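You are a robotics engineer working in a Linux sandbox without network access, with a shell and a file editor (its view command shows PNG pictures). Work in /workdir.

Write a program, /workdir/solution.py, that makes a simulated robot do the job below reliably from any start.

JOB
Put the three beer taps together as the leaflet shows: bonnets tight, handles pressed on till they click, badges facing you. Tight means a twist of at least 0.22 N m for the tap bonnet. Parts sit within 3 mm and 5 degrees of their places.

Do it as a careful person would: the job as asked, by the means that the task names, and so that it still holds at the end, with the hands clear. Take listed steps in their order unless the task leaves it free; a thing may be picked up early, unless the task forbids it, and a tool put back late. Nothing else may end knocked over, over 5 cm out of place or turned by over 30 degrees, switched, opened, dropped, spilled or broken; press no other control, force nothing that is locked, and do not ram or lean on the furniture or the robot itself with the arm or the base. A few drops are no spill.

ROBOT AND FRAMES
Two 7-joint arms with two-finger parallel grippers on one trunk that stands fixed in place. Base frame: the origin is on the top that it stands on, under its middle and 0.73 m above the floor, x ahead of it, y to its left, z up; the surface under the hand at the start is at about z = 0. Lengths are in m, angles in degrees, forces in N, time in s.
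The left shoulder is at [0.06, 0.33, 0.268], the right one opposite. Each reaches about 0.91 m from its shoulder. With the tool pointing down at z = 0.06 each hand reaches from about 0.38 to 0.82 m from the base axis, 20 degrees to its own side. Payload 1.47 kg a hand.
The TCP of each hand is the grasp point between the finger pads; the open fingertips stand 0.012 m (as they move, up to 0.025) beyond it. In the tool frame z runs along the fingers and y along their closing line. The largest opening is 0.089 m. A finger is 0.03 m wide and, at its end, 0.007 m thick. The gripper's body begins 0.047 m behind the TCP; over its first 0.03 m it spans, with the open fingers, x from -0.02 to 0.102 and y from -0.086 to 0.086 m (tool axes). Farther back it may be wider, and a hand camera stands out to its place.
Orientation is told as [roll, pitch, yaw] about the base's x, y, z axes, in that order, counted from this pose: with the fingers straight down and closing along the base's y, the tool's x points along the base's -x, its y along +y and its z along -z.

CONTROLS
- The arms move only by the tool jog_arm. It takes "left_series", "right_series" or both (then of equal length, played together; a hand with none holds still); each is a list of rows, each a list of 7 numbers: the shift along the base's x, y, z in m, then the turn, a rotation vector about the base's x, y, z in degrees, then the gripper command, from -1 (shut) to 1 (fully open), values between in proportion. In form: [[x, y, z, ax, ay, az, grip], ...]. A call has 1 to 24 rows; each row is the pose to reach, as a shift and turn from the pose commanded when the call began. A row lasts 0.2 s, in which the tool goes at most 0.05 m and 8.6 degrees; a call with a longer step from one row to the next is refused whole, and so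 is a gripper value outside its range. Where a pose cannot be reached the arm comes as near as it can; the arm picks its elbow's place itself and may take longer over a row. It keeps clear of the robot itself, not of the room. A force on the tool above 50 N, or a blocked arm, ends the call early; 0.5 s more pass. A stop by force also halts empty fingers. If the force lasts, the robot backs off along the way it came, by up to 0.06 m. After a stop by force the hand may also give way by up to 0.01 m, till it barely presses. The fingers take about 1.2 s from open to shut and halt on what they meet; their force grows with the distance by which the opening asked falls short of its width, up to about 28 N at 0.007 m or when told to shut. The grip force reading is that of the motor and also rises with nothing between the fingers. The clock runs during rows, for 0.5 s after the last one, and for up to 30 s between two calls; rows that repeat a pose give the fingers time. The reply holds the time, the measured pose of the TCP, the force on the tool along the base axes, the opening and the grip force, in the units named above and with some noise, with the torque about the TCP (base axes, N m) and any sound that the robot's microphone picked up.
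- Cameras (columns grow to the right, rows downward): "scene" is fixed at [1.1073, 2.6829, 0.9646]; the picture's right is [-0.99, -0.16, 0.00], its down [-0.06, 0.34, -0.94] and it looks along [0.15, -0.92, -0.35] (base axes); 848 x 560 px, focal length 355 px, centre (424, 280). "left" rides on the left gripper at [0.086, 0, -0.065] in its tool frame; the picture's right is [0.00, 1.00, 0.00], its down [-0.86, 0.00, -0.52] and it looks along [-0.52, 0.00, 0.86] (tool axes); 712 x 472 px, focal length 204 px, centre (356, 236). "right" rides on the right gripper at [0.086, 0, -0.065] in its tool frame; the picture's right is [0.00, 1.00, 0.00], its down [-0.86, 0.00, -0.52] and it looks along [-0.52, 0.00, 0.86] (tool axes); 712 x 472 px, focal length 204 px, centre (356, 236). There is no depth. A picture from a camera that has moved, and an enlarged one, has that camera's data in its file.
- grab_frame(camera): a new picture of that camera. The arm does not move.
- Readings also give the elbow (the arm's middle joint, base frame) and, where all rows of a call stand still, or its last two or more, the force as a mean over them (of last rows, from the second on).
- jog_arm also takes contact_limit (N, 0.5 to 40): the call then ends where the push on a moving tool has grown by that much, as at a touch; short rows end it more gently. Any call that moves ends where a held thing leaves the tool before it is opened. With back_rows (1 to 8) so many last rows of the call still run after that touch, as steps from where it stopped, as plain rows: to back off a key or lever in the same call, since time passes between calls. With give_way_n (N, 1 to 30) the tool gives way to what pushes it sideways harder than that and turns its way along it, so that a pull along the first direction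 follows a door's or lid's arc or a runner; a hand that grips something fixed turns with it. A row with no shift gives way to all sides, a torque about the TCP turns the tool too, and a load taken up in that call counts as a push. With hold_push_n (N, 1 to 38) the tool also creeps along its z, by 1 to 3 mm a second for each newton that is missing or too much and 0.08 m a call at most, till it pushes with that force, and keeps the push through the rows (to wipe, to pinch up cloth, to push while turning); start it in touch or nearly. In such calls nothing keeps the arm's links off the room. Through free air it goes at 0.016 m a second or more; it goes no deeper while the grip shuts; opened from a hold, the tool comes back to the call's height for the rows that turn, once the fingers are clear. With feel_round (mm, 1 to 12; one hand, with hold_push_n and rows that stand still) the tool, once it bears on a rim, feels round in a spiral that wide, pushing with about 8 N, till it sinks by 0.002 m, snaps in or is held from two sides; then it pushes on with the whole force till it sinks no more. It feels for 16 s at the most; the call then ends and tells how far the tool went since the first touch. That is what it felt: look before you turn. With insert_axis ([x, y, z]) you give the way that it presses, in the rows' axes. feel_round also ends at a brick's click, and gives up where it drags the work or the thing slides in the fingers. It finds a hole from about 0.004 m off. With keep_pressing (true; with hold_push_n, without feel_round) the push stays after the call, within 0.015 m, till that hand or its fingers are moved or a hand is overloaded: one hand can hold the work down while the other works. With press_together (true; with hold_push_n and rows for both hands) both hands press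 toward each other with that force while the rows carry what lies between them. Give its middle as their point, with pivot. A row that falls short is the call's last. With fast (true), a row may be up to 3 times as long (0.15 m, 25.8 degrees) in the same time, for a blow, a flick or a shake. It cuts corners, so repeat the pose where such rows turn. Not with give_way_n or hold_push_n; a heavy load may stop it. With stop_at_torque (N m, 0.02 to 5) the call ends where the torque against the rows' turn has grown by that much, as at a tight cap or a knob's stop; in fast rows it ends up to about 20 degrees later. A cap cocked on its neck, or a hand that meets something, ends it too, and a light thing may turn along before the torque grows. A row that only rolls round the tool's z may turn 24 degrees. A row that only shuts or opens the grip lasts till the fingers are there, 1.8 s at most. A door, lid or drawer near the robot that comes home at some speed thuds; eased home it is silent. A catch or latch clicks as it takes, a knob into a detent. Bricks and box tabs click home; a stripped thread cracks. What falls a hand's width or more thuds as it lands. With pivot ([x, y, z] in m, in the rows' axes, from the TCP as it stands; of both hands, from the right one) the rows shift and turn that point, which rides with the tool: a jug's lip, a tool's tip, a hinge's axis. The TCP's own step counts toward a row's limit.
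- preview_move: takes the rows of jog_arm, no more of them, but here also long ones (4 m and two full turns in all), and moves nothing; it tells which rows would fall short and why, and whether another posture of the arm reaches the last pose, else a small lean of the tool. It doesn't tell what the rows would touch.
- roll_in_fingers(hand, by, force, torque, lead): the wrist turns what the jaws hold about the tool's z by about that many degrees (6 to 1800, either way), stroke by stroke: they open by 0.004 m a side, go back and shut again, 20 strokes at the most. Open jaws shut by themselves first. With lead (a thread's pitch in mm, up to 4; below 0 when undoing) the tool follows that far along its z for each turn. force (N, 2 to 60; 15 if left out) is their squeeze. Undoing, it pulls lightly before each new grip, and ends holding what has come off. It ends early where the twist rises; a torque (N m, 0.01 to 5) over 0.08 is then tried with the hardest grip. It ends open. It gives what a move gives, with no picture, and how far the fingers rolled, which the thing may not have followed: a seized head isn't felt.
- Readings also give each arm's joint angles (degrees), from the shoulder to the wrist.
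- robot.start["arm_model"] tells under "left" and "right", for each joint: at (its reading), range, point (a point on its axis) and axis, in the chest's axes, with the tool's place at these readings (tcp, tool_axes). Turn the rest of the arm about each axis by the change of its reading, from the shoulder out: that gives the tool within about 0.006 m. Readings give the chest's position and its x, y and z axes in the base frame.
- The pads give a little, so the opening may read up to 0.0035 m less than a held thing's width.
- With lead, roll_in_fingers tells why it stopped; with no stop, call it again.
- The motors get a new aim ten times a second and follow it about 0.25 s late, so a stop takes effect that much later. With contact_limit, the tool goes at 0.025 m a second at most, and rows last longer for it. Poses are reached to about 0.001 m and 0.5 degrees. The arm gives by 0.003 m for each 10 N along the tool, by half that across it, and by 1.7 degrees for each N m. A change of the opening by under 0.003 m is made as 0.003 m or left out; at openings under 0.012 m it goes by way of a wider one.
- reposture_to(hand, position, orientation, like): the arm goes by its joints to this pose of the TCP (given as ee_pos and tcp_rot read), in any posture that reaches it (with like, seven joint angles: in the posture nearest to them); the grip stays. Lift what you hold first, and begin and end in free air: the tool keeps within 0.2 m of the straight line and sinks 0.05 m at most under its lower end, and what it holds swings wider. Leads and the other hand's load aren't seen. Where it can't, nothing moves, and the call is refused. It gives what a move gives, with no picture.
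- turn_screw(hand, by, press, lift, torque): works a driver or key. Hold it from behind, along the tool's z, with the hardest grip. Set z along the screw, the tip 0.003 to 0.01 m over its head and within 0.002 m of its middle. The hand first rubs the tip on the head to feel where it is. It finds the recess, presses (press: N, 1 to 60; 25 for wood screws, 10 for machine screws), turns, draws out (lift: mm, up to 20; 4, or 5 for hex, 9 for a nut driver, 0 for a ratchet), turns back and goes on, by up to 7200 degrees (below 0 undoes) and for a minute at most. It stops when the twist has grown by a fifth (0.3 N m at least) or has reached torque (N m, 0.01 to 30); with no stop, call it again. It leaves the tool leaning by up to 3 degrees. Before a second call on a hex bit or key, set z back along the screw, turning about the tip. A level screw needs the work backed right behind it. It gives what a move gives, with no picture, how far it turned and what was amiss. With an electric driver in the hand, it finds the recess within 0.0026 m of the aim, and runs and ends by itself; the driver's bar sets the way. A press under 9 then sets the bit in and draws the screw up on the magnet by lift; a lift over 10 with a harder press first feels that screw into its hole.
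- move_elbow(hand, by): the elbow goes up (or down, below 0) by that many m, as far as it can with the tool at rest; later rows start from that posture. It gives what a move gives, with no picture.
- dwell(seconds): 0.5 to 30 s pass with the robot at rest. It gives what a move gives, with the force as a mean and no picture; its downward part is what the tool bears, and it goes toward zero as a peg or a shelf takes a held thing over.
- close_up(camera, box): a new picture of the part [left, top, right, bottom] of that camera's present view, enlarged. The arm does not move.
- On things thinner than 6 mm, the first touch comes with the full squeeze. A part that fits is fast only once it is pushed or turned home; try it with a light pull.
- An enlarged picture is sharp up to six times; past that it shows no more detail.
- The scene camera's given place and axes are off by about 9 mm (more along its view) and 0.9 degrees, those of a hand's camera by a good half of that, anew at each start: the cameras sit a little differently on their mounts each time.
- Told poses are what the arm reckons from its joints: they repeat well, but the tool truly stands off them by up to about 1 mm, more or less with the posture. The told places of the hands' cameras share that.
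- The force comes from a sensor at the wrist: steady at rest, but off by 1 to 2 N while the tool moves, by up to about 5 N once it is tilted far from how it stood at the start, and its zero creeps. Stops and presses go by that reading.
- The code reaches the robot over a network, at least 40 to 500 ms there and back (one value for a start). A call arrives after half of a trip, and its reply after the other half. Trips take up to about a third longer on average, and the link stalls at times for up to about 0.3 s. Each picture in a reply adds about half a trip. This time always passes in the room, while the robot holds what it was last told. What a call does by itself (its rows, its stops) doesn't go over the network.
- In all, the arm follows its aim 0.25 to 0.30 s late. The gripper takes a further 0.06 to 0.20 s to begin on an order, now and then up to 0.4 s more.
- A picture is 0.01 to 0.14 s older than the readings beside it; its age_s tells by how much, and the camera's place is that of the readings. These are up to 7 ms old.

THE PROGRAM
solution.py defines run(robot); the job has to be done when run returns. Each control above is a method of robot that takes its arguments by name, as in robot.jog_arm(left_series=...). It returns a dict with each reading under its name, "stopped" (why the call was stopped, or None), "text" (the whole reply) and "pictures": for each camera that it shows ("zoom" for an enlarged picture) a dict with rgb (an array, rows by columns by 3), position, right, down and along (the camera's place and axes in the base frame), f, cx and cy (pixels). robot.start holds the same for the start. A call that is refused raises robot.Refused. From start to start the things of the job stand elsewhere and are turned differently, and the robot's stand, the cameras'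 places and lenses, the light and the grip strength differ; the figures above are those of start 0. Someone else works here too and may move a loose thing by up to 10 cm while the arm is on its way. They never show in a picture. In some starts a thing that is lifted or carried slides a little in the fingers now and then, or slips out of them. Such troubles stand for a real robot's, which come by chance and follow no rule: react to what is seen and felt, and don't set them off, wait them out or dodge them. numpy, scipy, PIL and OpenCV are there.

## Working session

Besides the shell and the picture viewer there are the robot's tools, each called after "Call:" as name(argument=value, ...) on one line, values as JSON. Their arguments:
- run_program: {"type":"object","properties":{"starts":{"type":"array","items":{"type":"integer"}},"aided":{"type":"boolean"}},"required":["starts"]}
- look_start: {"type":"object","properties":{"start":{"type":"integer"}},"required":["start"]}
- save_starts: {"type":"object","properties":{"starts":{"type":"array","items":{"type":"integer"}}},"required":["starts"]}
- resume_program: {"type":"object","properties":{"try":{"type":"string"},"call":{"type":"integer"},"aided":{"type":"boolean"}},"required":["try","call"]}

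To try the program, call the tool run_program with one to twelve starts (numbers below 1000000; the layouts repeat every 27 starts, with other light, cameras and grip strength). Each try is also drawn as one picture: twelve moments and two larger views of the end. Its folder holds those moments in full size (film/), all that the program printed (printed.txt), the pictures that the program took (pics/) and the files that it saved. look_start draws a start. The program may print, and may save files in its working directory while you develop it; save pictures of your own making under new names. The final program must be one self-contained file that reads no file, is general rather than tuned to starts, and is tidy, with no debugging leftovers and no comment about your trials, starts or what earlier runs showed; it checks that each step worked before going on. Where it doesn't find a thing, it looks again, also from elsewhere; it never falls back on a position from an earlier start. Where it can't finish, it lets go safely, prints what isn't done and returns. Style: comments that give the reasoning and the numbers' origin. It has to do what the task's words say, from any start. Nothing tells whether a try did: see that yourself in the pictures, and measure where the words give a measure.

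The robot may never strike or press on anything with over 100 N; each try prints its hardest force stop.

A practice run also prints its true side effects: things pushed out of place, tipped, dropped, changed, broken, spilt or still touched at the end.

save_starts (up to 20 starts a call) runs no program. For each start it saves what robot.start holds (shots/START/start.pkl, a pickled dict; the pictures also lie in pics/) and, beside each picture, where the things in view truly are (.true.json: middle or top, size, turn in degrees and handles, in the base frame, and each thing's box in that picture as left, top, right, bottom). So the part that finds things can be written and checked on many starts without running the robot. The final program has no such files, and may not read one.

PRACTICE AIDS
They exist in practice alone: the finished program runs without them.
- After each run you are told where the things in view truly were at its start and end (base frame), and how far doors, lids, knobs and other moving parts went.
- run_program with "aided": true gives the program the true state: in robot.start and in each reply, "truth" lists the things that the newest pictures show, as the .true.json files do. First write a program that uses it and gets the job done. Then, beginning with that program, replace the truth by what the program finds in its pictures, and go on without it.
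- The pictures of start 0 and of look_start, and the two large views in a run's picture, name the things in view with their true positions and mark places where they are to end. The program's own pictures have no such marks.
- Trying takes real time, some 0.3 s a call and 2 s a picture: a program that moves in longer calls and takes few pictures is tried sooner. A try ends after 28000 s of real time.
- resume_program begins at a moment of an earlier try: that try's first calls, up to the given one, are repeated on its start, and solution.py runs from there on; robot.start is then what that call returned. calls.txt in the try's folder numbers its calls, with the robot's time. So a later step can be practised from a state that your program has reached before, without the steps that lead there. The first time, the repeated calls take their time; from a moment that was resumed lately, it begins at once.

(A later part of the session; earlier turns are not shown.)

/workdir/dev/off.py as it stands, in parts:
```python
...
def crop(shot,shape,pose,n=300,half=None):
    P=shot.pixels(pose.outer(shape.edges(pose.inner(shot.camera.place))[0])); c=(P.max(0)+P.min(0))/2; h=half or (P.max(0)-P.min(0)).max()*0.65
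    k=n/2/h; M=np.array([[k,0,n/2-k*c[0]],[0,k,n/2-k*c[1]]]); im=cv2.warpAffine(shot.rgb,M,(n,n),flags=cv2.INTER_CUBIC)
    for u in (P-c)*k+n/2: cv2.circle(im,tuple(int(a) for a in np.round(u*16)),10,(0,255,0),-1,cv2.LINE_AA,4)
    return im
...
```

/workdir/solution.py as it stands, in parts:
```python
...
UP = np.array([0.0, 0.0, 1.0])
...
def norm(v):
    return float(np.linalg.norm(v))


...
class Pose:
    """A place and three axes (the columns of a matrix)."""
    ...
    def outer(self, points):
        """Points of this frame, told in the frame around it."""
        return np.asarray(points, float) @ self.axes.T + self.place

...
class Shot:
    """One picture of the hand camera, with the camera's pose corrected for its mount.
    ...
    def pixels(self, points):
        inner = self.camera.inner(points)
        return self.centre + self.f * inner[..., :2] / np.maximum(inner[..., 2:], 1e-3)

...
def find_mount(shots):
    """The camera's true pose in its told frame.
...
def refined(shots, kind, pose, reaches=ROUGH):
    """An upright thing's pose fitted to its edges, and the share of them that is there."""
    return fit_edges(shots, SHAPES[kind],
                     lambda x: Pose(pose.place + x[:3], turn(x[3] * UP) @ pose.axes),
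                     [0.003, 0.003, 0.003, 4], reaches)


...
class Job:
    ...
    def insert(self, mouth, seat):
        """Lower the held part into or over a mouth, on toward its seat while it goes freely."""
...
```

Call:
run_program(starts=[20,21,22,23,24,25,26,109,112,115,120,125])

```text
start 20: the program ran to its end; ended at 1200 s after 854 calls; force stops 0; side effects: none; picture: runs/036_start20/film.png
truly, at the start (base frame, m): tap piston middle [0.215, 0.281, 0.047], turned 104.0 degrees; red seal middle [0.279, 0.297, 0.013], turned 104.0 degrees; brass collar middle [0.323, 0.848, 0.014], turned 95.0 degrees; teal badge middle [0.382, 0.744, 0.048], turned 99.0 degrees; tap piston middle [0.202, 0.335, 0.047], turned 104.0 degrees; red seal middle [0.266, 0.35, 0.013], turned 104.0 degrees; brass collar middle [0.319, 0.903, 0.014], turned 95.0 degrees; orange badge middle [0.41, 0.566, 0.048], turned 99.0 degrees; tap piston middle [0.189, 0.388, 0.047], turned 104.0 degrees; red seal middle [0.252, 0.403, 0.013], turned 104.0 degrees; brass collar middle [0.314, 0.958, 0.014], turned 95.0 degrees; purple badge middle [0.396, 0.655, 0.048], turned 99.0 degrees; tap bonnet middle [0.34, 0.306, 0.019], turned 104.0 degrees; teal tap handle middle [0.253, 0.898, 0.049], turned 95.0 degrees; tap bonnet middle [0.326, 0.365, 0.019], turned 104.0 degrees; orange tap handle middle [0.248, 0.953, 0.049], turned 95.0 degrees
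truly, at the end (base frame, m): tap piston middle [0.26, 0.55, 0.114], turned 137.0 degrees; red seal middle [0.26, 0.55, 0.109], turned 127.0 degrees; brass collar middle [0.26, 0.73, 0.124], turned 76.0 degrees; teal badge middle [0.19, 0.55, 0.14], turned 90.0 degrees; tap piston middle [0.261, 0.64, 0.114], turned 116.0 degrees; red seal middle [0.261, 0.64, 0.11], turned 112.0 degrees; brass collar middle [0.261, 0.64, 0.124], turned 74.0 degrees; orange badge middle [0.19, 0.641, 0.14], turned 90.0 degrees; tap piston middle [0.26, 0.729, 0.114], turned 95.0 degrees; red seal middle [0.26, 0.73, 0.11], turned 97.0 degrees; brass collar middle [0.26, 0.55, 0.124], turned 42.0 degrees; purple badge middle [0.19, 0.73, 0.14], turned 90.0 degrees; tap bonnet middle [0.26, 0.55, 0.107], turned 113.0 degrees; teal tap handle middle [0.26, 0.55, 0.172], turned 39.0 degrees; tap bonnet middle [0.26, 0.73, 0.107], turned 105.0 degrees; orange tap handle middle [0.261, 0.641, 0.172], turned 36.0 degrees
All three taps are put together.

start 21: the program ran to its end; ended at 1272 s after 865 calls; force stops 0; side effects: none; picture: runs/036_start21/film.png
truly, at the start (base frame, m): tap piston middle [0.254, 0.278, 0.047], turned 101.0 degrees; red seal middle [0.318, 0.289, 0.013], turned 101.0 degrees; brass collar middle [0.337, 0.866, 0.014], turned 93.0 degrees; teal badge middle [0.413, 0.748, 0.048], turned 89.0 degrees; tap piston middle [0.244, 0.332, 0.047], turned 101.0 degrees; red seal middle [0.308, 0.344, 0.013], turned 101.0 degrees; brass collar middle [0.335, 0.921, 0.014], turned 93.0 degrees; orange badge middle [0.41, 0.568, 0.048], turned 89.0 degrees; tap piston middle [0.234, 0.386, 0.047], turned 101.0 degrees; red seal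 middle [0.298, 0.398, 0.013], turned 101.0 degrees; brass collar middle [0.332, 0.976, 0.014], turned 93.0 degrees; purple badge middle [0.411, 0.658, 0.048], turned 89.0 degrees; tap bonnet middle [0.38, 0.295, 0.019], turned 101.0 degrees; teal tap handle middle [0.269, 0.918, 0.049], turned 93.0 degrees; tap bonnet middle [0.369, 0.355, 0.019], turned 101.0 degrees; orange tap handle middle [0.266, 0.973, 0.049], turned 93.0 degrees
truly, at the end (base frame, m): tap piston middle [0.26, 0.55, 0.114], turned 130.0 degrees; red seal middle [0.26, 0.55, 0.11], turned 126.0 degrees; brass collar middle [0.261, 0.73, 0.124], turned 75.0 degrees; teal badge middle [0.19, 0.551, 0.14], turned 90.0 degrees; tap piston middle [0.26, 0.64, 0.114], turned 115.0 degrees; red seal middle [0.261, 0.64, 0.11], turned 111.0 degrees; brass collar middle [0.261, 0.64, 0.124], turned 73.0 degrees; orange badge middle [0.19, 0.64, 0.14], turned 90.0 degrees; tap piston middle [0.261, 0.73, 0.114], turned 99.0 degrees; red seal middle [0.261, 0.73, 0.11], turned 100.0 degrees; brass collar middle [0.26, 0.55, 0.124], turned 55.0 degrees; purple badge middle [0.19, 0.731, 0.14], turned 90.0 degrees; tap bonnet middle [0.26, 0.55, 0.107], turned 132.0 degrees; teal tap handle middle [0.26, 0.55, 0.172], turned 37.0 degrees; tap bonnet middle [0.26, 0.64, 0.108], turned 137.0 degrees; orange tap handle middle [0.26, 0.64, 0.172], turned 35.0 degrees
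All three taps are put together.

start 22: the program ran to its end; ended at 1272 s after 881 calls; force stops 0; side effects: none; picture: runs/036_start22/film.png
truly, at the start (base frame, m): tap piston middle [0.236, 0.283, 0.047], turned 104.0 degrees; red seal middle [0.299, 0.298, 0.013], turned 104.0 degrees; brass collar middle [0.351, 0.826, 0.014], turned 88.0 degrees; teal badge middle [0.354, 0.713, 0.048], turned 106.0 degrees; tap piston middle [0.223, 0.337, 0.047], turned 104.0 degrees; red seal middle [0.286, 0.352, 0.013], turned 104.0 degrees; brass collar middle [0.352, 0.881, 0.014], turned 88.0 degrees; orange badge middle [0.405, 0.54, 0.048], turned 106.0 degrees; tap piston middle [0.21, 0.39, 0.047], turned 104.0 degrees; red seal middle [0.273, 0.405, 0.013], turned 104.0 degrees; brass collar middle [0.354, 0.936, 0.014], turned 88.0 degrees; purple badge middle [0.379, 0.627, 0.048], turned 106.0 degrees; tap bonnet middle [0.361, 0.308, 0.019], turned 104.0 degrees; teal tap handle middle [0.286, 0.883, 0.049], turned 88.0 degrees; tap bonnet middle [0.347, 0.366, 0.019], turned 104.0 degrees; orange tap handle middle [0.288, 0.938, 0.049], turned 88.0 degrees
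truly, at the end (base frame, m): tap piston middle [0.261, 0.55, 0.114], turned 133.0 degrees; red seal middle [0.261, 0.55, 0.11], turned 126.0 degrees; brass collar middle [0.26, 0.731, 0.124], turned 74.0 degrees; teal badge middle [0.19, 0.551, 0.14], turned 90.0 degrees; tap piston middle [0.26, 0.639, 0.114], turned 116.0 degrees; red seal middle [0.26, 0.64, 0.11], turned 113.0 degrees; brass collar middle [0.26, 0.64, 0.124], turned 72.0 degrees; orange badge middle [0.191, 0.64, 0.14], turned 90.0 degrees; tap piston middle [0.26, 0.73, 0.114], turned 81.0 degrees; red seal middle [0.26, 0.73, 0.11], turned 103.0 degrees; brass collar middle [0.261, 0.55, 0.124], turned 53.0 degrees; purple badge middle [0.19, 0.73, 0.14], turned 90.0 degrees; tap bonnet middle [0.26, 0.55, 0.108], turned 141.0 degrees; teal tap handle middle [0.261, 0.55, 0.172], turned 36.0 degrees; tap bonnet middle [0.26, 0.64, 0.108], turned 122.0 degrees; orange tap handle middle [0.26, 0.64, 0.172], turned 34.0 degrees
bonnet of the right tap: the part left the fingers
All three taps are put together.

start 23: the program ran to its end; ended at 1577 s after 889 calls; force stops 0; side effects: none; picture: runs/036_start23/film.png
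truly, at the start (base frame, m): tap piston middle [0.225, 0.241, 0.047], turned 117.0 degrees; red seal middle [0.283, 0.27, 0.013], turned 117.0 degrees; brass collar middle [0.271, 0.841, 0.014], turned 66.0 degrees; teal badge middle [0.384, 0.724, 0.048], turned 97.0 degrees; tap piston middle [0.2, 0.29, 0.047], turned 117.0 degrees; red seal middle [0.258, 0.319, 0.013], turned 117.0 degrees; brass collar middle [0.294, 0.892, 0.014], turned 66.0 degrees; orange badge middle [0.407, 0.545, 0.048], turned 97.0 degrees; tap piston middle [0.175, 0.339, 0.047], turned 117.0 degrees; red seal middle [0.233, 0.368, 0.013], turned 117.0 degrees; brass collar middle [0.316, 0.942, 0.014], turned 66.0 degrees; purple badge middle [0.395, 0.634, 0.048], turned 97.0 degrees; tap bonnet middle [0.341, 0.294, 0.019], turned 117.0 degrees; teal tap handle middle [0.233, 0.918, 0.049], turned 66.0 degrees; tap bonnet middle [0.313, 0.348, 0.019], turned 117.0 degrees; orange tap handle middle [0.256, 0.969, 0.049], turned 66.0 degrees
truly, at the end (base frame, m): tap piston middle [0.261, 0.55, 0.114], turned 160.0 degrees; red seal middle [0.261, 0.55, 0.11], turned 147.0 degrees; brass collar middle [0.261, 0.731, 0.124], turned 74.0 degrees; teal badge middle [0.19, 0.55, 0.14], turned 90.0 degrees; tap piston middle [0.26, 0.64, 0.114], turned 150.0 degrees; red seal middle [0.26, 0.641, 0.11], turned 135.0 degrees; brass collar middle [0.26, 0.641, 0.124], turned 75.0 degrees; orange badge middle [0.191, 0.64, 0.14], turned 90.0 degrees; tap piston middle [0.26, 0.73, 0.114], turned 131.0 degrees; red seal middle [0.261, 0.731, 0.11], turned 119.0 degrees; brass collar middle [0.261, 0.55, 0.124], turned 44.0 degrees; purple badge middle [0.19, 0.73, 0.14], turned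 90.0 degrees; tap bonnet middle [0.26, 0.55, 0.108], turned 135.0 degrees; teal tap handle middle [0.261, 0.55, 0.172], turned 7.0 degrees; tap bonnet middle [0.26, 0.64, 0.107], turned 145.0 degrees; orange tap handle middle [0.26, 0.64, 0.172], turned 8.0 degrees
All three taps are put together.

start 24: the program ran to its end; ended at 1202 s after 888 calls; force stops 0; side effects: none; picture: runs/036_start24/film.png
truly, at the start (base frame, m): tap piston middle [0.245, 0.323, 0.047], turned 71.0 degrees; red seal middle [0.307, 0.301, 0.013], turned 71.0 degrees; brass collar middle [0.343, 0.856, 0.014], turned 94.0 degrees; teal badge middle [0.411, 0.744, 0.048], turned 71.0 degrees; tap piston middle [0.263, 0.375, 0.047], turned 71.0 degrees; red seal middle [0.325, 0.353, 0.013], turned 71.0 degrees; brass collar middle [0.338, 0.91, 0.014], turned 94.0 degrees; orange badge middle [0.351, 0.574, 0.048], turned 71.0 degrees; tap piston middle [0.281, 0.427, 0.047], turned 71.0 degrees; red seal middle [0.343, 0.405, 0.013], turned 71.0 degrees; brass collar middle [0.334, 0.965, 0.014], turned 94.0 degrees; purple badge middle [0.381, 0.659, 0.048], turned 71.0 degrees; tap bonnet middle [0.363, 0.276, 0.019], turned 71.0 degrees; teal tap handle middle [0.272, 0.905, 0.049], turned 94.0 degrees; tap bonnet middle [0.383, 0.333, 0.019], turned 71.0 degrees; orange tap handle middle [0.268, 0.96, 0.049], turned 94.0 degrees
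truly, at the end (base frame, m): tap piston middle [0.26, 0.73, 0.114], turned 87.0 degrees; red seal middle [0.261, 0.731, 0.11], turned 92.0 degrees; brass collar middle [0.261, 0.73, 0.124], turned 63.0 degrees; teal badge middle [0.19, 0.55, 0.14], turned 90.0 degrees; tap piston middle [0.26, 0.64, 0.114], turned 73.0 degrees; red seal middle [0.26, 0.641, 0.11], turned 79.0 degrees; brass collar middle [0.261, 0.641, 0.124], turned 75.0 degrees; orange badge middle [0.19, 0.641, 0.14], turned 90.0 degrees; tap piston middle [0.261, 0.55, 0.113], turned 63.0 degrees; red seal middle [0.261, 0.551, 0.11], turned 71.0 degrees; brass collar middle [0.261, 0.55, 0.124], turned 44.0 degrees; purple badge middle [0.19, 0.731, 0.14], turned 90.0 degrees; tap bonnet middle [0.26, 0.73, 0.107], turned 99.0 degrees; teal tap handle middle [0.261, 0.551, 0.172], turned 40.0 degrees; tap bonnet middle [0.26, 0.64, 0.108], turned 91.0 degrees; orange tap handle middle [0.261, 0.641, 0.172], turned 38.0 degrees
All three taps are put together.

start 25: the program ran to its end; ended at 1248 s after 879 calls; force stops 0; side effects: none; picture: runs/036_start25/film.png
truly, at the start (base frame, m): tap piston middle [0.214, 0.35, 0.047], turned 63.0 degrees; red seal middle [0.272, 0.32, 0.013], turned 63.0 degrees; brass collar middle [0.327, 0.838, 0.014], turned 62.0 degrees; teal badge middle [0.424, 0.733, 0.048], turned 90.0 degrees; tap piston middle [0.239, 0.399, 0.047], turned 63.0 degrees; red seal middle [0.297, 0.369, 0.013], turned 63.0 degrees; brass collar middle [0.353, 0.886, 0.014], turned 62.0 degrees; orange badge middle [0.423, 0.553, 0.048], turned 90.0 degrees; tap piston middle [0.264, 0.448, 0.047], turned 63.0 degrees; red seal middle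 [0.322, 0.418, 0.013], turned 63.0 degrees; brass collar middle [0.379, 0.935, 0.014], turned 62.0 degrees; purple badge middle [0.423, 0.643, 0.048], turned 90.0 degrees; tap bonnet middle [0.324, 0.287, 0.019], turned 63.0 degrees; teal tap handle middle [0.295, 0.918, 0.049], turned 62.0 degrees; tap bonnet middle [0.352, 0.341, 0.019], turned 63.0 degrees; orange tap handle middle [0.321, 0.966, 0.049], turned 62.0 degrees
truly, at the end (base frame, m): tap piston middle [0.26, 0.73, 0.114], turned 71.0 degrees; red seal middle [0.261, 0.731, 0.11], turned 80.0 degrees; brass collar middle [0.261, 0.73, 0.124], turned 75.0 degrees; teal badge middle [0.191, 0.55, 0.14], turned 90.0 degrees; tap piston middle [0.26, 0.64, 0.114], turned 57.0 degrees; red seal middle [0.26, 0.64, 0.11], turned 68.0 degrees; brass collar middle [0.261, 0.64, 0.124], turned 74.0 degrees; orange badge middle [0.19, 0.641, 0.14], turned 90.0 degrees; tap piston middle [0.261, 0.55, 0.114], turned 48.0 degrees; red seal middle [0.261, 0.551, 0.11], turned 58.0 degrees; brass collar middle [0.261, 0.551, 0.124], turned 44.0 degrees; purple badge middle [0.19, 0.73, 0.14], turned 90.0 degrees; tap bonnet middle [0.26, 0.73, 0.108], turned 92.0 degrees; teal tap handle middle [0.261, 0.551, 0.172], turned 8.0 degrees; tap bonnet middle [0.26, 0.64, 0.108], turned 51.0 degrees; orange tap handle middle [0.261, 0.641, 0.172], turned 9.0 degrees
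All three taps are put together.

start 26: the program ran to its end; ended at 1269 s after 884 calls; force stops 0; side effects: none; picture: runs/036_start26/film.png
truly, at the start (base frame, m): tap piston middle [0.257, 0.325, 0.047], turned 88.0 degrees; red seal middle [0.322, 0.324, 0.013], turned 88.0 degrees; brass collar middle [0.387, 0.813, 0.014], turned 75.0 degrees; teal badge middle [0.383, 0.699, 0.048], turned 80.0 degrees; tap piston middle [0.259, 0.38, 0.047], turned 88.0 degrees; red seal middle [0.324, 0.379, 0.013], turned 88.0 degrees; brass collar middle [0.401, 0.866, 0.014], turned 75.0 degrees; orange badge middle [0.352, 0.522, 0.048], turned 80.0 degrees; tap piston middle [0.261, 0.435, 0.047], turned 88.0 degrees; red seal middle [0.326, 0.434, 0.013], turned 88.0 degrees; purple badge middle [0.368, 0.611, 0.048], turned 80.0 degrees; tap bonnet middle [0.384, 0.316, 0.019], turned 88.0 degrees; teal tap handle middle [0.337, 0.884, 0.049], turned 75.0 degrees; tap bonnet middle [0.386, 0.377, 0.019], turned 88.0 degrees; orange tap handle middle [0.352, 0.937, 0.049], turned 75.0 degrees; tap bonnet middle [0.388, 0.437, 0.019], turned 88.0 degrees
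truly, at the end (base frame, m): tap piston middle [0.26, 0.73, 0.114], turned 105.0 degrees; red seal middle [0.261, 0.73, 0.11], turned 104.0 degrees; brass collar middle [0.261, 0.73, 0.124], turned 65.0 degrees; teal badge middle [0.191, 0.551, 0.14], turned 90.0 degrees; tap piston middle [0.261, 0.64, 0.114], turned 91.0 degrees; red seal middle [0.261, 0.641, 0.11], turned 93.0 degrees; brass collar middle [0.261, 0.64, 0.124], turned 76.0 degrees; orange badge middle [0.19, 0.64, 0.14], turned 90.0 degrees; tap piston middle [0.26, 0.55, 0.114], turned 90.0 degrees; red seal middle [0.261, 0.55, 0.11], turned 81.0 degrees; brass collar middle [0.261, 0.55, 0.124], turned 45.0 degrees; purple badge middle [0.19, 0.731, 0.14], turned 90.0 degrees; tap bonnet middle [0.26, 0.73, 0.108], turned 110.0 degrees; teal tap handle middle [0.261, 0.55, 0.172], turned 26.0 degrees; tap bonnet middle [0.26, 0.64, 0.108], turned 138.0 degrees; orange tap handle middle [0.262, 0.641, 0.172], turned 25.0 degrees
All three taps are put together.

start 109: the program ran to its end; ended at 1303 s after 878 calls; force stops 0; side effects: none; picture: runs/036_start109/film.png
truly, at the start (base frame, m): tap piston middle [0.221, 0.345, 0.047], turned 82.0 degrees; red seal middle [0.286, 0.336, 0.013], turned 82.0 degrees; brass collar middle [0.291, 0.834, 0.014], turned 92.0 degrees; teal badge middle [0.357, 0.728, 0.048], turned 90.0 degrees; tap piston middle [0.229, 0.399, 0.047], turned 82.0 degrees; red seal middle [0.293, 0.39, 0.013], turned 82.0 degrees; brass collar middle [0.289, 0.889, 0.014], turned 92.0 degrees; orange badge middle [0.357, 0.548, 0.048], turned 90.0 degrees; tap piston middle [0.237, 0.454, 0.047], turned 82.0 degrees; red seal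 middle [0.301, 0.445, 0.013], turned 82.0 degrees; brass collar middle [0.287, 0.944, 0.014], turned 92.0 degrees; purple badge middle [0.357, 0.638, 0.048], turned 90.0 degrees; tap bonnet middle [0.346, 0.322, 0.019], turned 82.0 degrees; teal tap handle middle [0.223, 0.886, 0.049], turned 92.0 degrees; tap bonnet middle [0.355, 0.382, 0.019], turned 82.0 degrees; orange tap handle middle [0.221, 0.941, 0.049], turned 92.0 degrees
truly, at the end (base frame, m): tap piston middle [0.26, 0.73, 0.114], turned 93.0 degrees; red seal middle [0.26, 0.731, 0.11], turned 95.0 degrees; brass collar middle [0.261, 0.73, 0.124], turned 73.0 degrees; teal badge middle [0.19, 0.55, 0.14], turned 90.0 degrees; tap piston middle [0.26, 0.64, 0.114], turned 59.0 degrees; red seal middle [0.26, 0.641, 0.11], turned 81.0 degrees; brass collar middle [0.26, 0.64, 0.124], turned 74.0 degrees; orange badge middle [0.19, 0.64, 0.14], turned 90.0 degrees; tap piston middle [0.26, 0.55, 0.114], turned 63.0 degrees; red seal middle [0.26, 0.55, 0.11], turned 72.0 degrees; brass collar middle [0.261, 0.55, 0.124], turned 53.0 degrees; purple badge middle [0.19, 0.73, 0.14], turned 91.0 degrees; tap bonnet middle [0.26, 0.73, 0.107], turned 101.0 degrees; teal tap handle middle [0.261, 0.55, 0.172], turned 34.0 degrees; tap bonnet middle [0.26, 0.64, 0.108], turned 89.0 degrees; orange tap handle middle [0.26, 0.64, 0.172], turned 32.0 degrees
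All three taps are put together.

start 112: the program ran to its end; ended at 1236 s after 899 calls; force stops 0; side effects: none; picture: runs/036_start112/film.png
truly, at the start (base frame, m): tap piston middle [0.231, 0.307, 0.047], turned 70.0 degrees; red seal middle [0.292, 0.285, 0.013], turned 70.0 degrees; brass collar middle [0.397, 0.848, 0.014], turned 96.0 degrees; teal badge middle [0.371, 0.702, 0.048], turned 82.0 degrees; tap piston middle [0.249, 0.359, 0.047], turned 70.0 degrees; red seal middle [0.31, 0.337, 0.013], turned 70.0 degrees; brass collar middle [0.391, 0.903, 0.014], turned 96.0 degrees; orange badge middle [0.348, 0.523, 0.048], turned 82.0 degrees; tap piston middle [0.268, 0.411, 0.047], turned 70.0 degrees; red seal middle [0.329, 0.389, 0.013], turned 70.0 degrees; brass collar middle [0.385, 0.958, 0.014], turned 96.0 degrees; purple badge middle [0.36, 0.612, 0.048], turned 82.0 degrees; tap bonnet middle [0.348, 0.259, 0.019], turned 70.0 degrees; teal tap handle middle [0.325, 0.895, 0.049], turned 96.0 degrees; tap bonnet middle [0.369, 0.316, 0.019], turned 70.0 degrees; orange tap handle middle [0.319, 0.95, 0.049], turned 96.0 degrees
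truly, at the end (base frame, m): tap piston middle [0.261, 0.73, 0.114], turned 93.0 degrees; red seal middle [0.261, 0.731, 0.11], turned 97.0 degrees; brass collar middle [0.261, 0.731, 0.124], turned 70.0 degrees; teal badge middle [0.19, 0.55, 0.14], turned 90.0 degrees; tap piston middle [0.26, 0.64, 0.114], turned 77.0 degrees; red seal middle [0.261, 0.64, 0.11], turned 79.0 degrees; brass collar middle [0.261, 0.64, 0.124], turned 68.0 degrees; orange badge middle [0.19, 0.64, 0.14], turned 90.0 degrees; tap piston middle [0.26, 0.55, 0.113], turned 65.0 degrees; red seal middle [0.26, 0.55, 0.11], turned 73.0 degrees; brass collar middle [0.26, 0.551, 0.124], turned 46.0 degrees; purple badge middle [0.19, 0.73, 0.14], turned 90.0 degrees; tap bonnet middle [0.26, 0.73, 0.107], turned 96.0 degrees; teal tap handle middle [0.26, 0.551, 0.172], turned 32.0 degrees; tap bonnet middle [0.26, 0.64, 0.108], turned 94.0 degrees; orange tap handle middle [0.261, 0.641, 0.172], turned 45.0 degrees
bonnet of the left tap: the part left the fingers
All three taps are put together.

start 115: the program ran to its end; ended at 1370 s after 864 calls; force stops 0; side effects: none; picture: runs/036_start115/film.png
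truly, at the start (base frame, m): tap piston middle [0.206, 0.297, 0.047], turned 87.0 degrees; red seal middle [0.271, 0.294, 0.013], turned 87.0 degrees; brass collar middle [0.415, 0.868, 0.014], turned 94.0 degrees; teal badge middle [0.365, 0.716, 0.048], turned 92.0 degrees; tap piston middle [0.209, 0.352, 0.047], turned 87.0 degrees; red seal middle [0.274, 0.349, 0.013], turned 87.0 degrees; brass collar middle [0.411, 0.922, 0.014], turned 94.0 degrees; orange badge middle [0.371, 0.536, 0.048], turned 92.0 degrees; tap piston middle [0.212, 0.407, 0.047], turned 87.0 degrees; red seal middle [0.277, 0.404, 0.013], turned 87.0 degrees; purple badge middle [0.368, 0.626, 0.048], turned 92.0 degrees; tap bonnet middle [0.333, 0.286, 0.019], turned 87.0 degrees; teal tap handle middle [0.345, 0.918, 0.049], turned 94.0 degrees; tap bonnet middle [0.336, 0.346, 0.019], turned 87.0 degrees; orange tap handle middle [0.341, 0.972, 0.049], turned 94.0 degrees; tap bonnet middle [0.339, 0.406, 0.019], turned 87.0 degrees
truly, at the end (base frame, m): tap piston middle [0.26, 0.73, 0.114], turned 114.0 degrees; red seal middle [0.26, 0.73, 0.11], turned 112.0 degrees; brass collar middle [0.26, 0.73, 0.124], turned 68.0 degrees; teal badge middle [0.19, 0.551, 0.14], turned 90.0 degrees; tap piston middle [0.26, 0.64, 0.114], turned 94.0 degrees; red seal middle [0.261, 0.64, 0.11], turned 97.0 degrees; brass collar middle [0.261, 0.64, 0.124], turned 65.0 degrees; orange badge middle [0.19, 0.64, 0.14], turned 90.0 degrees; tap piston middle [0.261, 0.55, 0.114], turned 75.0 degrees; red seal middle [0.261, 0.551, 0.11], turned 83.0 degrees; purple badge middle [0.19, 0.73, 0.14], turned 90.0 degrees; tap bonnet middle [0.26, 0.64, 0.108], turned 140.0 degrees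; teal tap handle middle [0.261, 0.551, 0.172], turned 45.0 degrees; tap bonnet middle [0.26, 0.73, 0.107], turned 122.0 degrees; orange tap handle middle [0.261, 0.64, 0.172], turned 43.0 degrees; tap bonnet middle [0.26, 0.55, 0.107], turned 41.0 degrees
All three taps are put together.

start 120: the program ran to its end; ended at 1578 s after 1054 calls; force stops 0; side effects: none; picture: runs/036_start120/film.png
truly, at the start (base frame, m): tap piston middle [0.285, 0.331, 0.047], turned 101.0 degrees; red seal middle [0.349, 0.344, 0.013], turned 101.0 degrees; brass collar middle [0.348, 0.821, 0.014], turned 85.0 degrees; teal badge middle [0.352, 0.726, 0.048], turned 107.0 degrees; tap piston middle [0.275, 0.385, 0.047], turned 101.0 degrees; red seal middle [0.338, 0.397, 0.013], turned 101.0 degrees; brass collar middle [0.353, 0.876, 0.014], turned 85.0 degrees; orange badge middle [0.403, 0.554, 0.048], turned 107.0 degrees; tap piston middle [0.264, 0.439, 0.047], turned 101.0 degrees; red seal middle [0.328, 0.451, 0.013], turned 101.0 degrees; brass collar middle [0.357, 0.93, 0.014], turned 85.0 degrees; purple badge middle [0.377, 0.64, 0.048], turned 107.0 degrees; tap bonnet middle [0.411, 0.35, 0.019], turned 101.0 degrees; teal tap handle middle [0.287, 0.881, 0.049], turned 85.0 degrees; tap bonnet middle [0.399, 0.41, 0.019], turned 101.0 degrees; orange tap handle middle [0.292, 0.936, 0.049], turned 85.0 degrees
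truly, at the end (base frame, m): tap piston middle [0.261, 0.64, 0.114], turned 115.0 degrees; brass collar middle [0.261, 0.73, 0.124], turned 71.0 degrees; teal badge middle [0.19, 0.55, 0.14], turned 90.0 degrees; tap piston middle [0.261, 0.73, 0.114], turned 105.0 degrees; red seal middle [0.261, 0.731, 0.11], turned 89.0 degrees; brass collar middle [0.26, 0.641, 0.124], turned 69.0 degrees; orange badge middle [0.19, 0.64, 0.14], turned 90.0 degrees; brass collar middle [0.261, 0.55, 0.124], turned 47.0 degrees; purple badge middle [0.19, 0.73, 0.14], turned 90.0 degrees; tap bonnet middle [0.26, 0.64, 0.108], turned 147.0 degrees; teal tap handle middle [0.261, 0.55, 0.172], turned 32.0 degrees; orange tap handle middle [0.261, 0.64, 0.172], turned 30.0 degrees; purple tap handle middle [0.261, 0.731, 0.172], turned 34.0 degrees; leaflet middle [0.056, 0.685, 0.133], turned 92.0 degrees; teal t-shirt middle [0.295, -0.132, 0.026], its own corners (two of the hem, then the upper outer ends) [[0.35, -0.109, 0.006], [0.325, -0.156, 0.002], [0.286, -0.098, 0.001], [0.297, -0.278, 0.007]], the middle of its top edge [0.256, -0.17, 0.002], 21% lying open; handle board middle [0.32, 0.878, 0.009], turned 85.0 degrees
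seal of the right tap: the part left the fingers
bonnet of the right tap: the part left the fingers
All three taps are put together.

start 125: the program ran to its end; ended at 1400 s after 900 calls; force stops 0; side effects: none; picture: runs/036_start125/film.png
truly, at the start (base frame, m): tap piston middle [0.264, 0.294, 0.047], turned 121.0 degrees; red seal middle [0.319, 0.327, 0.013], turned 121.0 degrees; teal badge middle [0.422, 0.774, 0.048], turned 92.0 degrees; tap piston middle [0.235, 0.341, 0.047], turned 121.0 degrees; red seal middle [0.291, 0.375, 0.013], turned 121.0 degrees; orange badge middle [0.428, 0.594, 0.048], turned 92.0 degrees; tap piston middle [0.207, 0.388, 0.047], turned 121.0 degrees; red seal middle [0.263, 0.422, 0.013], turned 121.0 degrees; brass collar middle [0.281, 0.956, 0.014], turned 112.0 degrees; purple badge middle [0.425, 0.684, 0.048], turned 92.0 degrees; tap bonnet middle [0.375, 0.355, 0.019], turned 121.0 degrees; teal tap handle middle [0.241, 0.88, 0.049], turned 112.0 degrees; tap bonnet middle [0.344, 0.407, 0.019], turned 121.0 degrees; orange tap handle middle [0.22, 0.931, 0.049], turned 112.0 degrees; tap bonnet middle [0.313, 0.458, 0.019], turned 121.0 degrees; purple tap handle middle [0.262, 0.829, 0.049], turned 112.0 degrees
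truly, at the end (base frame, m): tap piston middle [0.261, 0.55, 0.114], turned 146.0 degrees; red seal middle [0.261, 0.55, 0.11], turned 135.0 degrees; brass collar middle [0.261, 0.73, 0.124], turned 65.0 degrees; teal badge middle [0.19, 0.55, 0.14], turned 90.0 degrees; tap piston middle [0.26, 0.64, 0.114], turned 132.0 degrees; red seal middle [0.26, 0.64, 0.11], turned 125.0 degrees; brass collar middle [0.261, 0.64, 0.124], turned 75.0 degrees; orange badge middle [0.19, 0.641, 0.14], turned 90.0 degrees; tap piston middle [0.261, 0.73, 0.114], turned 114.0 degrees; red seal middle [0.261, 0.731, 0.11], turned 111.0 degrees; brass collar middle [0.261, 0.55, 0.124], turned 56.0 degrees; purple badge middle [0.19, 0.731, 0.14], turned 90.0 degrees; tap bonnet middle [0.26, 0.55, 0.107], turned 151.0 degrees; teal tap handle middle [0.261, 0.55, 0.172], turned 40.0 degrees; tap bonnet middle [0.26, 0.73, 0.107], turned 165.0 degrees; orange tap handle middle [0.26, 0.64, 0.172], turned 52.0 degrees
bonnet of the middle tap: the bonnet is no longer where it was
All three taps are put together.
```

```bash
cd /workdir && cmp solution.py runs/036_start20/solution.py && echo same && python3 - <<'EOF'
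import glob,os
from PIL import Image, ImageDraw
S=[20,21,22,23,24,25,26,109,112,115,120,125]
W,H=474,314
M=Image.new('RGB',(W*4,H*3))
for i,s in enumerate(S):
    p=sorted(glob.glob(f'runs/036_start{s}/pics/*_zoom.png'),key=lambda f:int(os.path.basename(f).split('_')[0]))
    im=Image.open(p[-1]).convert('RGB').resize((W,H)); ImageDraw.Draw(im).text((4,4),f'{s} {os.path.basename(p[-1])}',fill='yellow')
    M.paste(im,(i%4*W,i//4*H))
M.save('/tmp/ends036.png')
for s in S: print(s, os.listdir(f'runs/036_start{s}'), len(os.listdir(f'runs/036_start{s}/film'))) if s==20 else None
print(sorted(os.listdir('runs/036_start20/film')))
EOF
```

```text
same
20 ['film', 'calls.txt', 'solution.py', 'printed.txt', 'pics', 'film.png'] 12
['00_0s.png', '01_38s.png', '02_96s.png', '03_152s.png', '04_212s.png', '05_292s.png', '06_401s.png', '07_551s.png', '08_719s.png', '09_889s.png', '10_1041s.png', '11_1200s.png']
```

View /tmp/ends036.png

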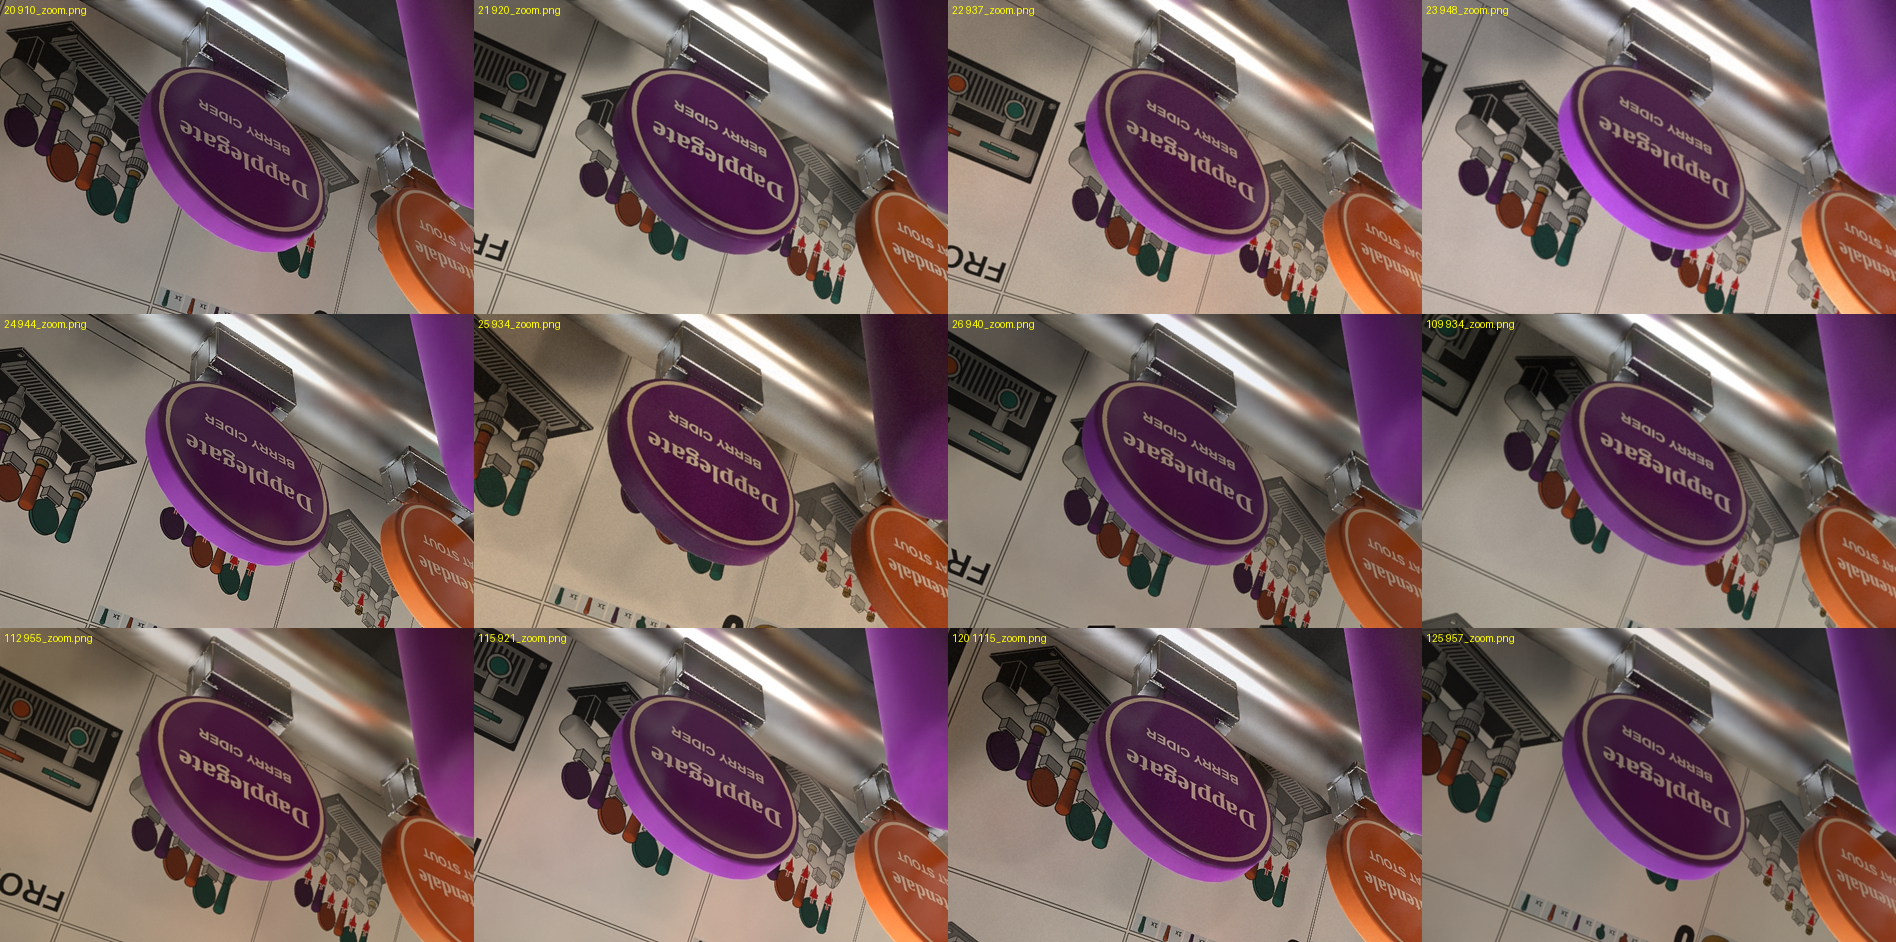

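```bash
cd /workdir && python3 - <<'EOF'
from PIL import Image, ImageDraw
S=[20,21,22,23,24,25,26,109,112,115,120,125]
W,H=660,330
M=Image.new('RGB',(W*3,H*4))
for i,s in enumerate(S):
    im=Image.open(f'runs/036_start{s}/film.png').convert('RGB').crop((310,750,640,915)).resize((W,H),Image.LANCZOS)
    ImageDraw.Draw(im).text((4,4),f'{s}',fill='white')
    M.paste(im,(i%3*W,i//3*H))
M.save('/tmp/labels036.png')
EOF
for s in 22 112 120 125; do echo "## $s"; cat runs/036_start$s/printed.txt; done; cut -d' ' -f4- runs/036_start120/calls.txt | sort | uniq -c
```

```text
## 22
bonnet of the right tap: the part left the fingers
All three taps are put together.
## 112
bonnet of the left tap: the part left the fingers
All three taps are put together.
## 120
seal of the right tap: the part left the fingers
bonnet of the right tap: the part left the fingers
All three taps are put together.
## 125
bonnet of the middle tap: the bonnet is no longer where it was
All three taps are put together.
    142 close_up
     30 grab_frame
    827 jog_arm
     24 preview_move
     31 reposture_to
```

View /tmp/labels036.png

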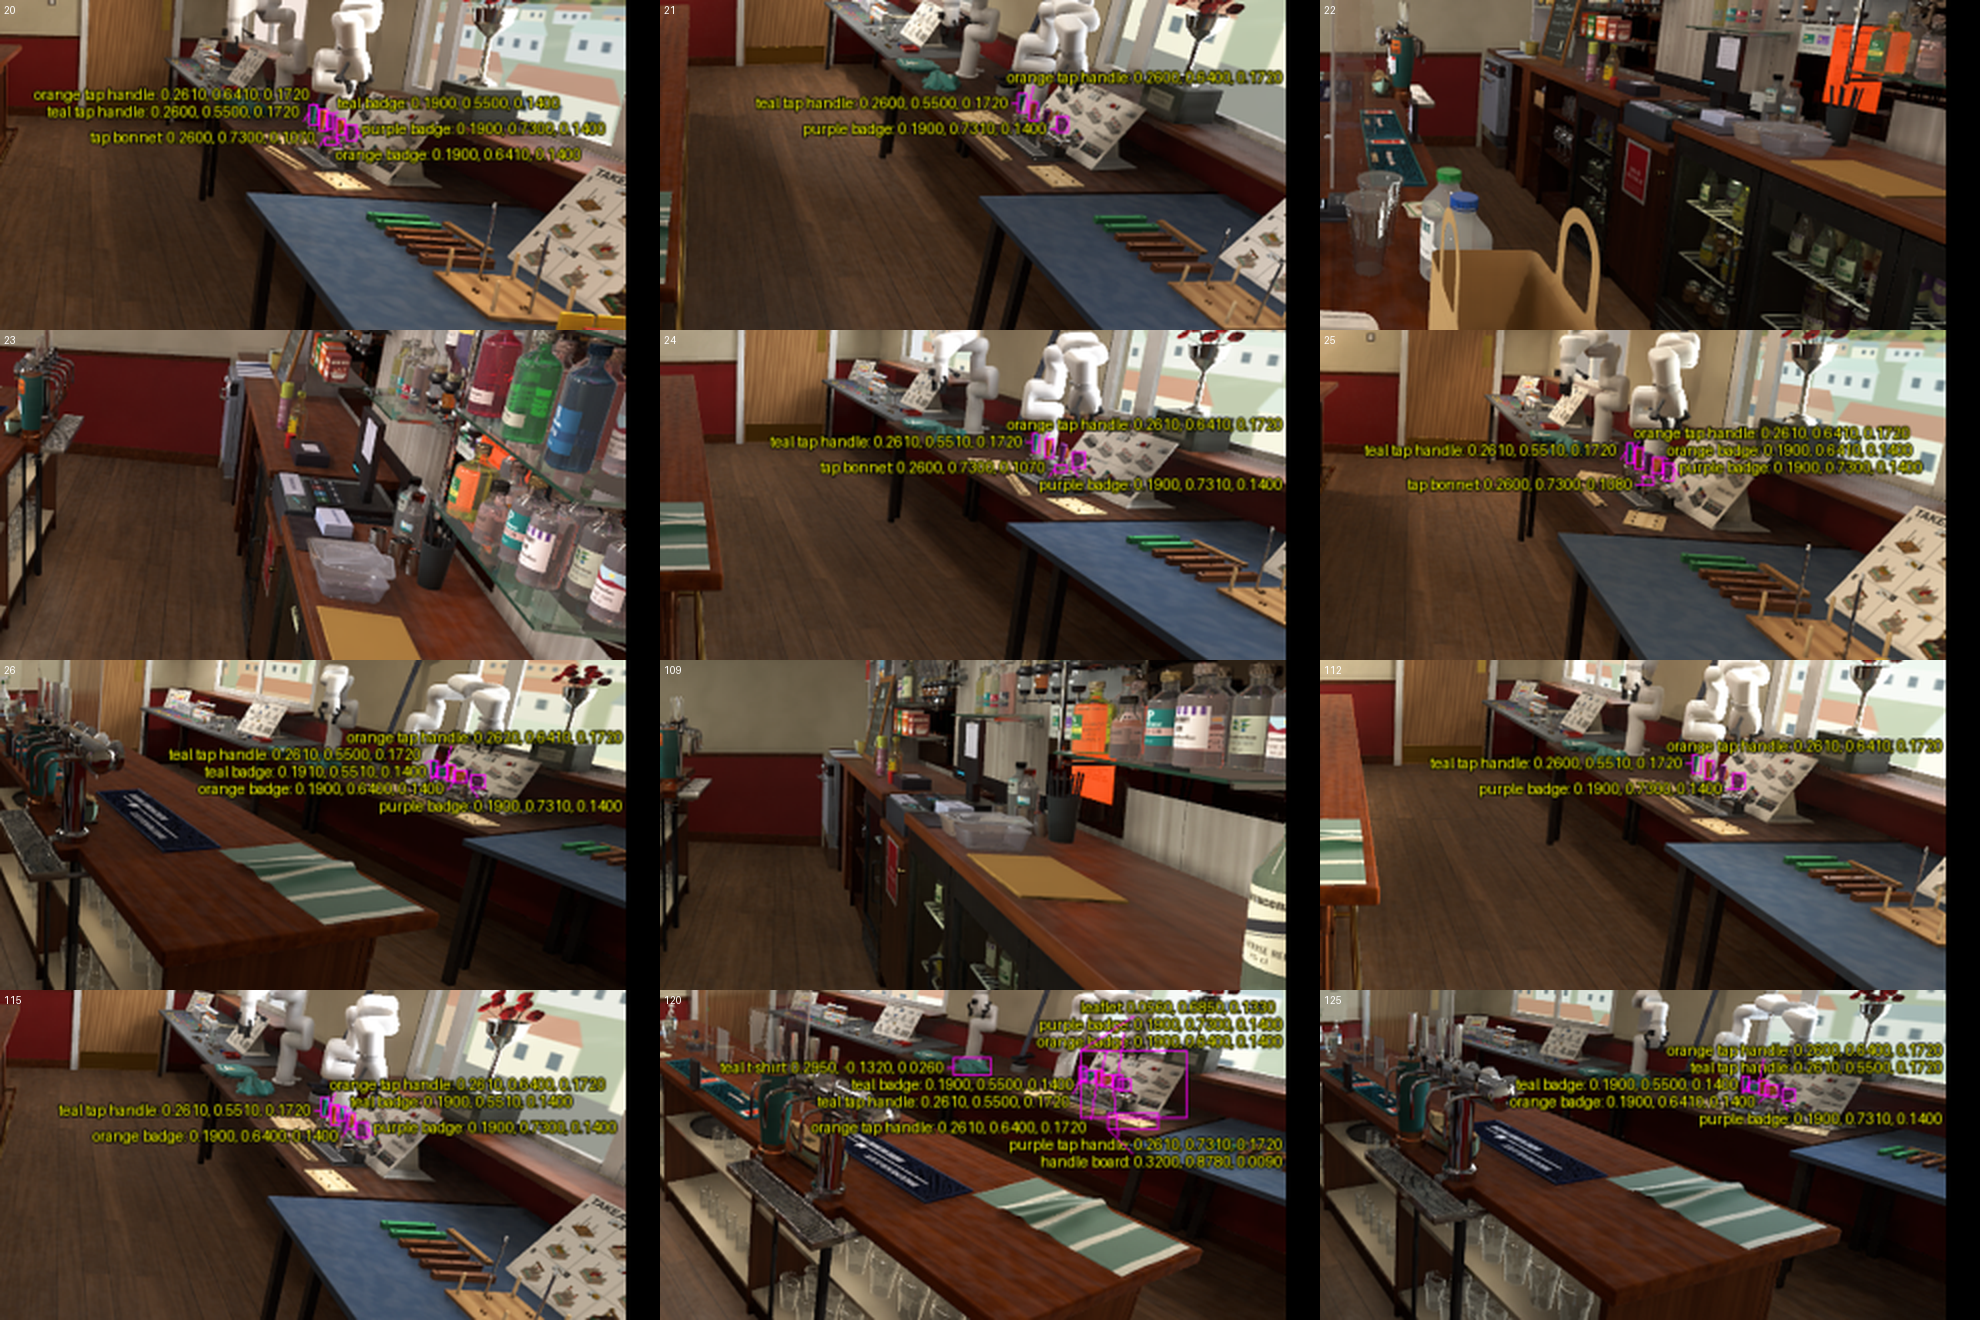

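```bash
cd /workdir && cat runs/036_start20/pics/910_zoom.json; echo; cat > /tmp/verify.py <<'EOF'
import sys,glob,os,json
import numpy as np
from PIL import Image, ImageDraw
sys.path.insert(0,'/workdir'); sys.dont_write_bytecode=True
from solution import *
np.set_printoptions(precision=1,suppress=True)
def load(f,mount):
    d=json.load(open(f[:-4]+'.json')); d['rgb']=np.array(Image.open(f).convert('RGB')); return Shot(d,mount)
run_=sys.argv[1]; S=list(map(int,sys.argv[2:])); W,H=356,236
M=Image.new('RGB',(W*6,H*((len(S)+1)//2)))
for i,s in enumerate(S):
    num=lambda f:int(os.path.basename(f).split('_')[0])
    wide=sorted(glob.glob(f'runs/{run_}_start{s}/pics/*_left.png'),key=num)[1:13]
    mount=find_mount([load(f,Pose(np.zeros(3))) for f in wide])
    zs=sorted(glob.glob(f'runs/{run_}_start{s}/pics/*_zoom.png'),key=num)
    cams=[json.load(open(f[:-4]+'.json')) for f in zs]
    out=[]
    for k,(y,col) in enumerate(((.55,'teal'),(.64,'orange'),(.73,'purple'))):
        # the last pair of pictures that is aimed at this handle
        aim=np.array([.26,y,.1825]); idx=[]
        for j,f in enumerate(zs[-60:],len(zs)-60):
            sh=load(f,mount)
            if norm(sh.pixels(aim)-sh.size/2)<25: idx.append(j)
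        pair=[load(zs[j],mount) for j in idx[-2:]]
        pose,sup=refined(pair,'handle',Pose([.26,y,.1315]))
        out.append('%s %s %.2f'%(col,pose.outer(.041*UP)*1000,sup))
        im=Image.fromarray(pair[0].rgb).resize((W,H)); ImageDraw.Draw(im).text((3,3),f'{s} {col}',fill='yellow'); M.paste(im,((i%2*3+k)*W,i//2*H))
    print(s,' | '.join(out),flush=True)
M.save('/tmp/handles.png')
EOF
timeout 560 python3 /tmp/verify.py 036 20 21 22 23 24 25 26 109 112 115 120 125
```

```text
{"position": [0.285, 0.797, 0.2747], "right": [0.572, -0.8202, 0.0053], "down": [-0.5184, -0.3567, 0.7772], "along": [-0.6356, -0.4473, -0.6292], "f": 925.3, "cx": 342.4, "cy": 376.7, "age_s": 0.047}
20 teal [259.9 550.5 172.1] 0.82 | orange [260.3 641.3 172.1] 0.72 | purple [259.7 729.9 172.2] 0.81
21 teal [260.2 550.8 172. ] 0.76 | orange [261.  641.2 172.3] 0.72 | purple [261.2 731.5 171.8] 0.77
22 teal [262.1 550.1 171.5] 0.48 | orange [260.7 639.6 171.5] 0.69 | purple [260.9 730.4 171.7] 0.72
23 teal [261.5 549.3 173.1] 0.61 | orange [259.8 639.7 172.9] 0.72 | purple [260.9 730.  173.3] 0.75
24 teal [261.5 550.7 171.7] 0.71 | orange [261.2 641.5 172.4] 0.56 | purple [261.1 730.6 171.5] 0.73
25 teal [261.4 550.4 172.7] 0.66 | orange [261.3 641.  171.9] 0.71 | purple [260.3 730.2 172.3] 0.81
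26 teal [260.3 548.5 172.4] 0.80 | orange [261.6 639.9 172.6] 0.68 | purple [260.5 729.  171.9] 0.74
109 teal [260.7 549.5 171.7] 0.55 | orange [260.5 640.1 172.5] 0.80 | purple [260.6 730.2 171.6] 0.74
112 teal [260.4 551.9 171.8] 0.73 | orange [261.  641.9 170.9] 0.69 | purple [261.1 732.3 171.7] 0.67
115 teal [260.1 550.8 171.1] 0.67 | orange [260.1 640.  171.6] 0.67 | purple [258.6 729.8 171.8] 0.79
120 teal [260.5 550.1 172.1] 0.79 | orange [260.7 639.9 172.3] 0.81 | purple [261.1 731.1 172.4] 0.67
125 teal [260.8 550.1 170.9] 0.74 | orange [260.7 640.3 172.1] 0.72 | purple [261.7 731.7 171.5] 0.72
```

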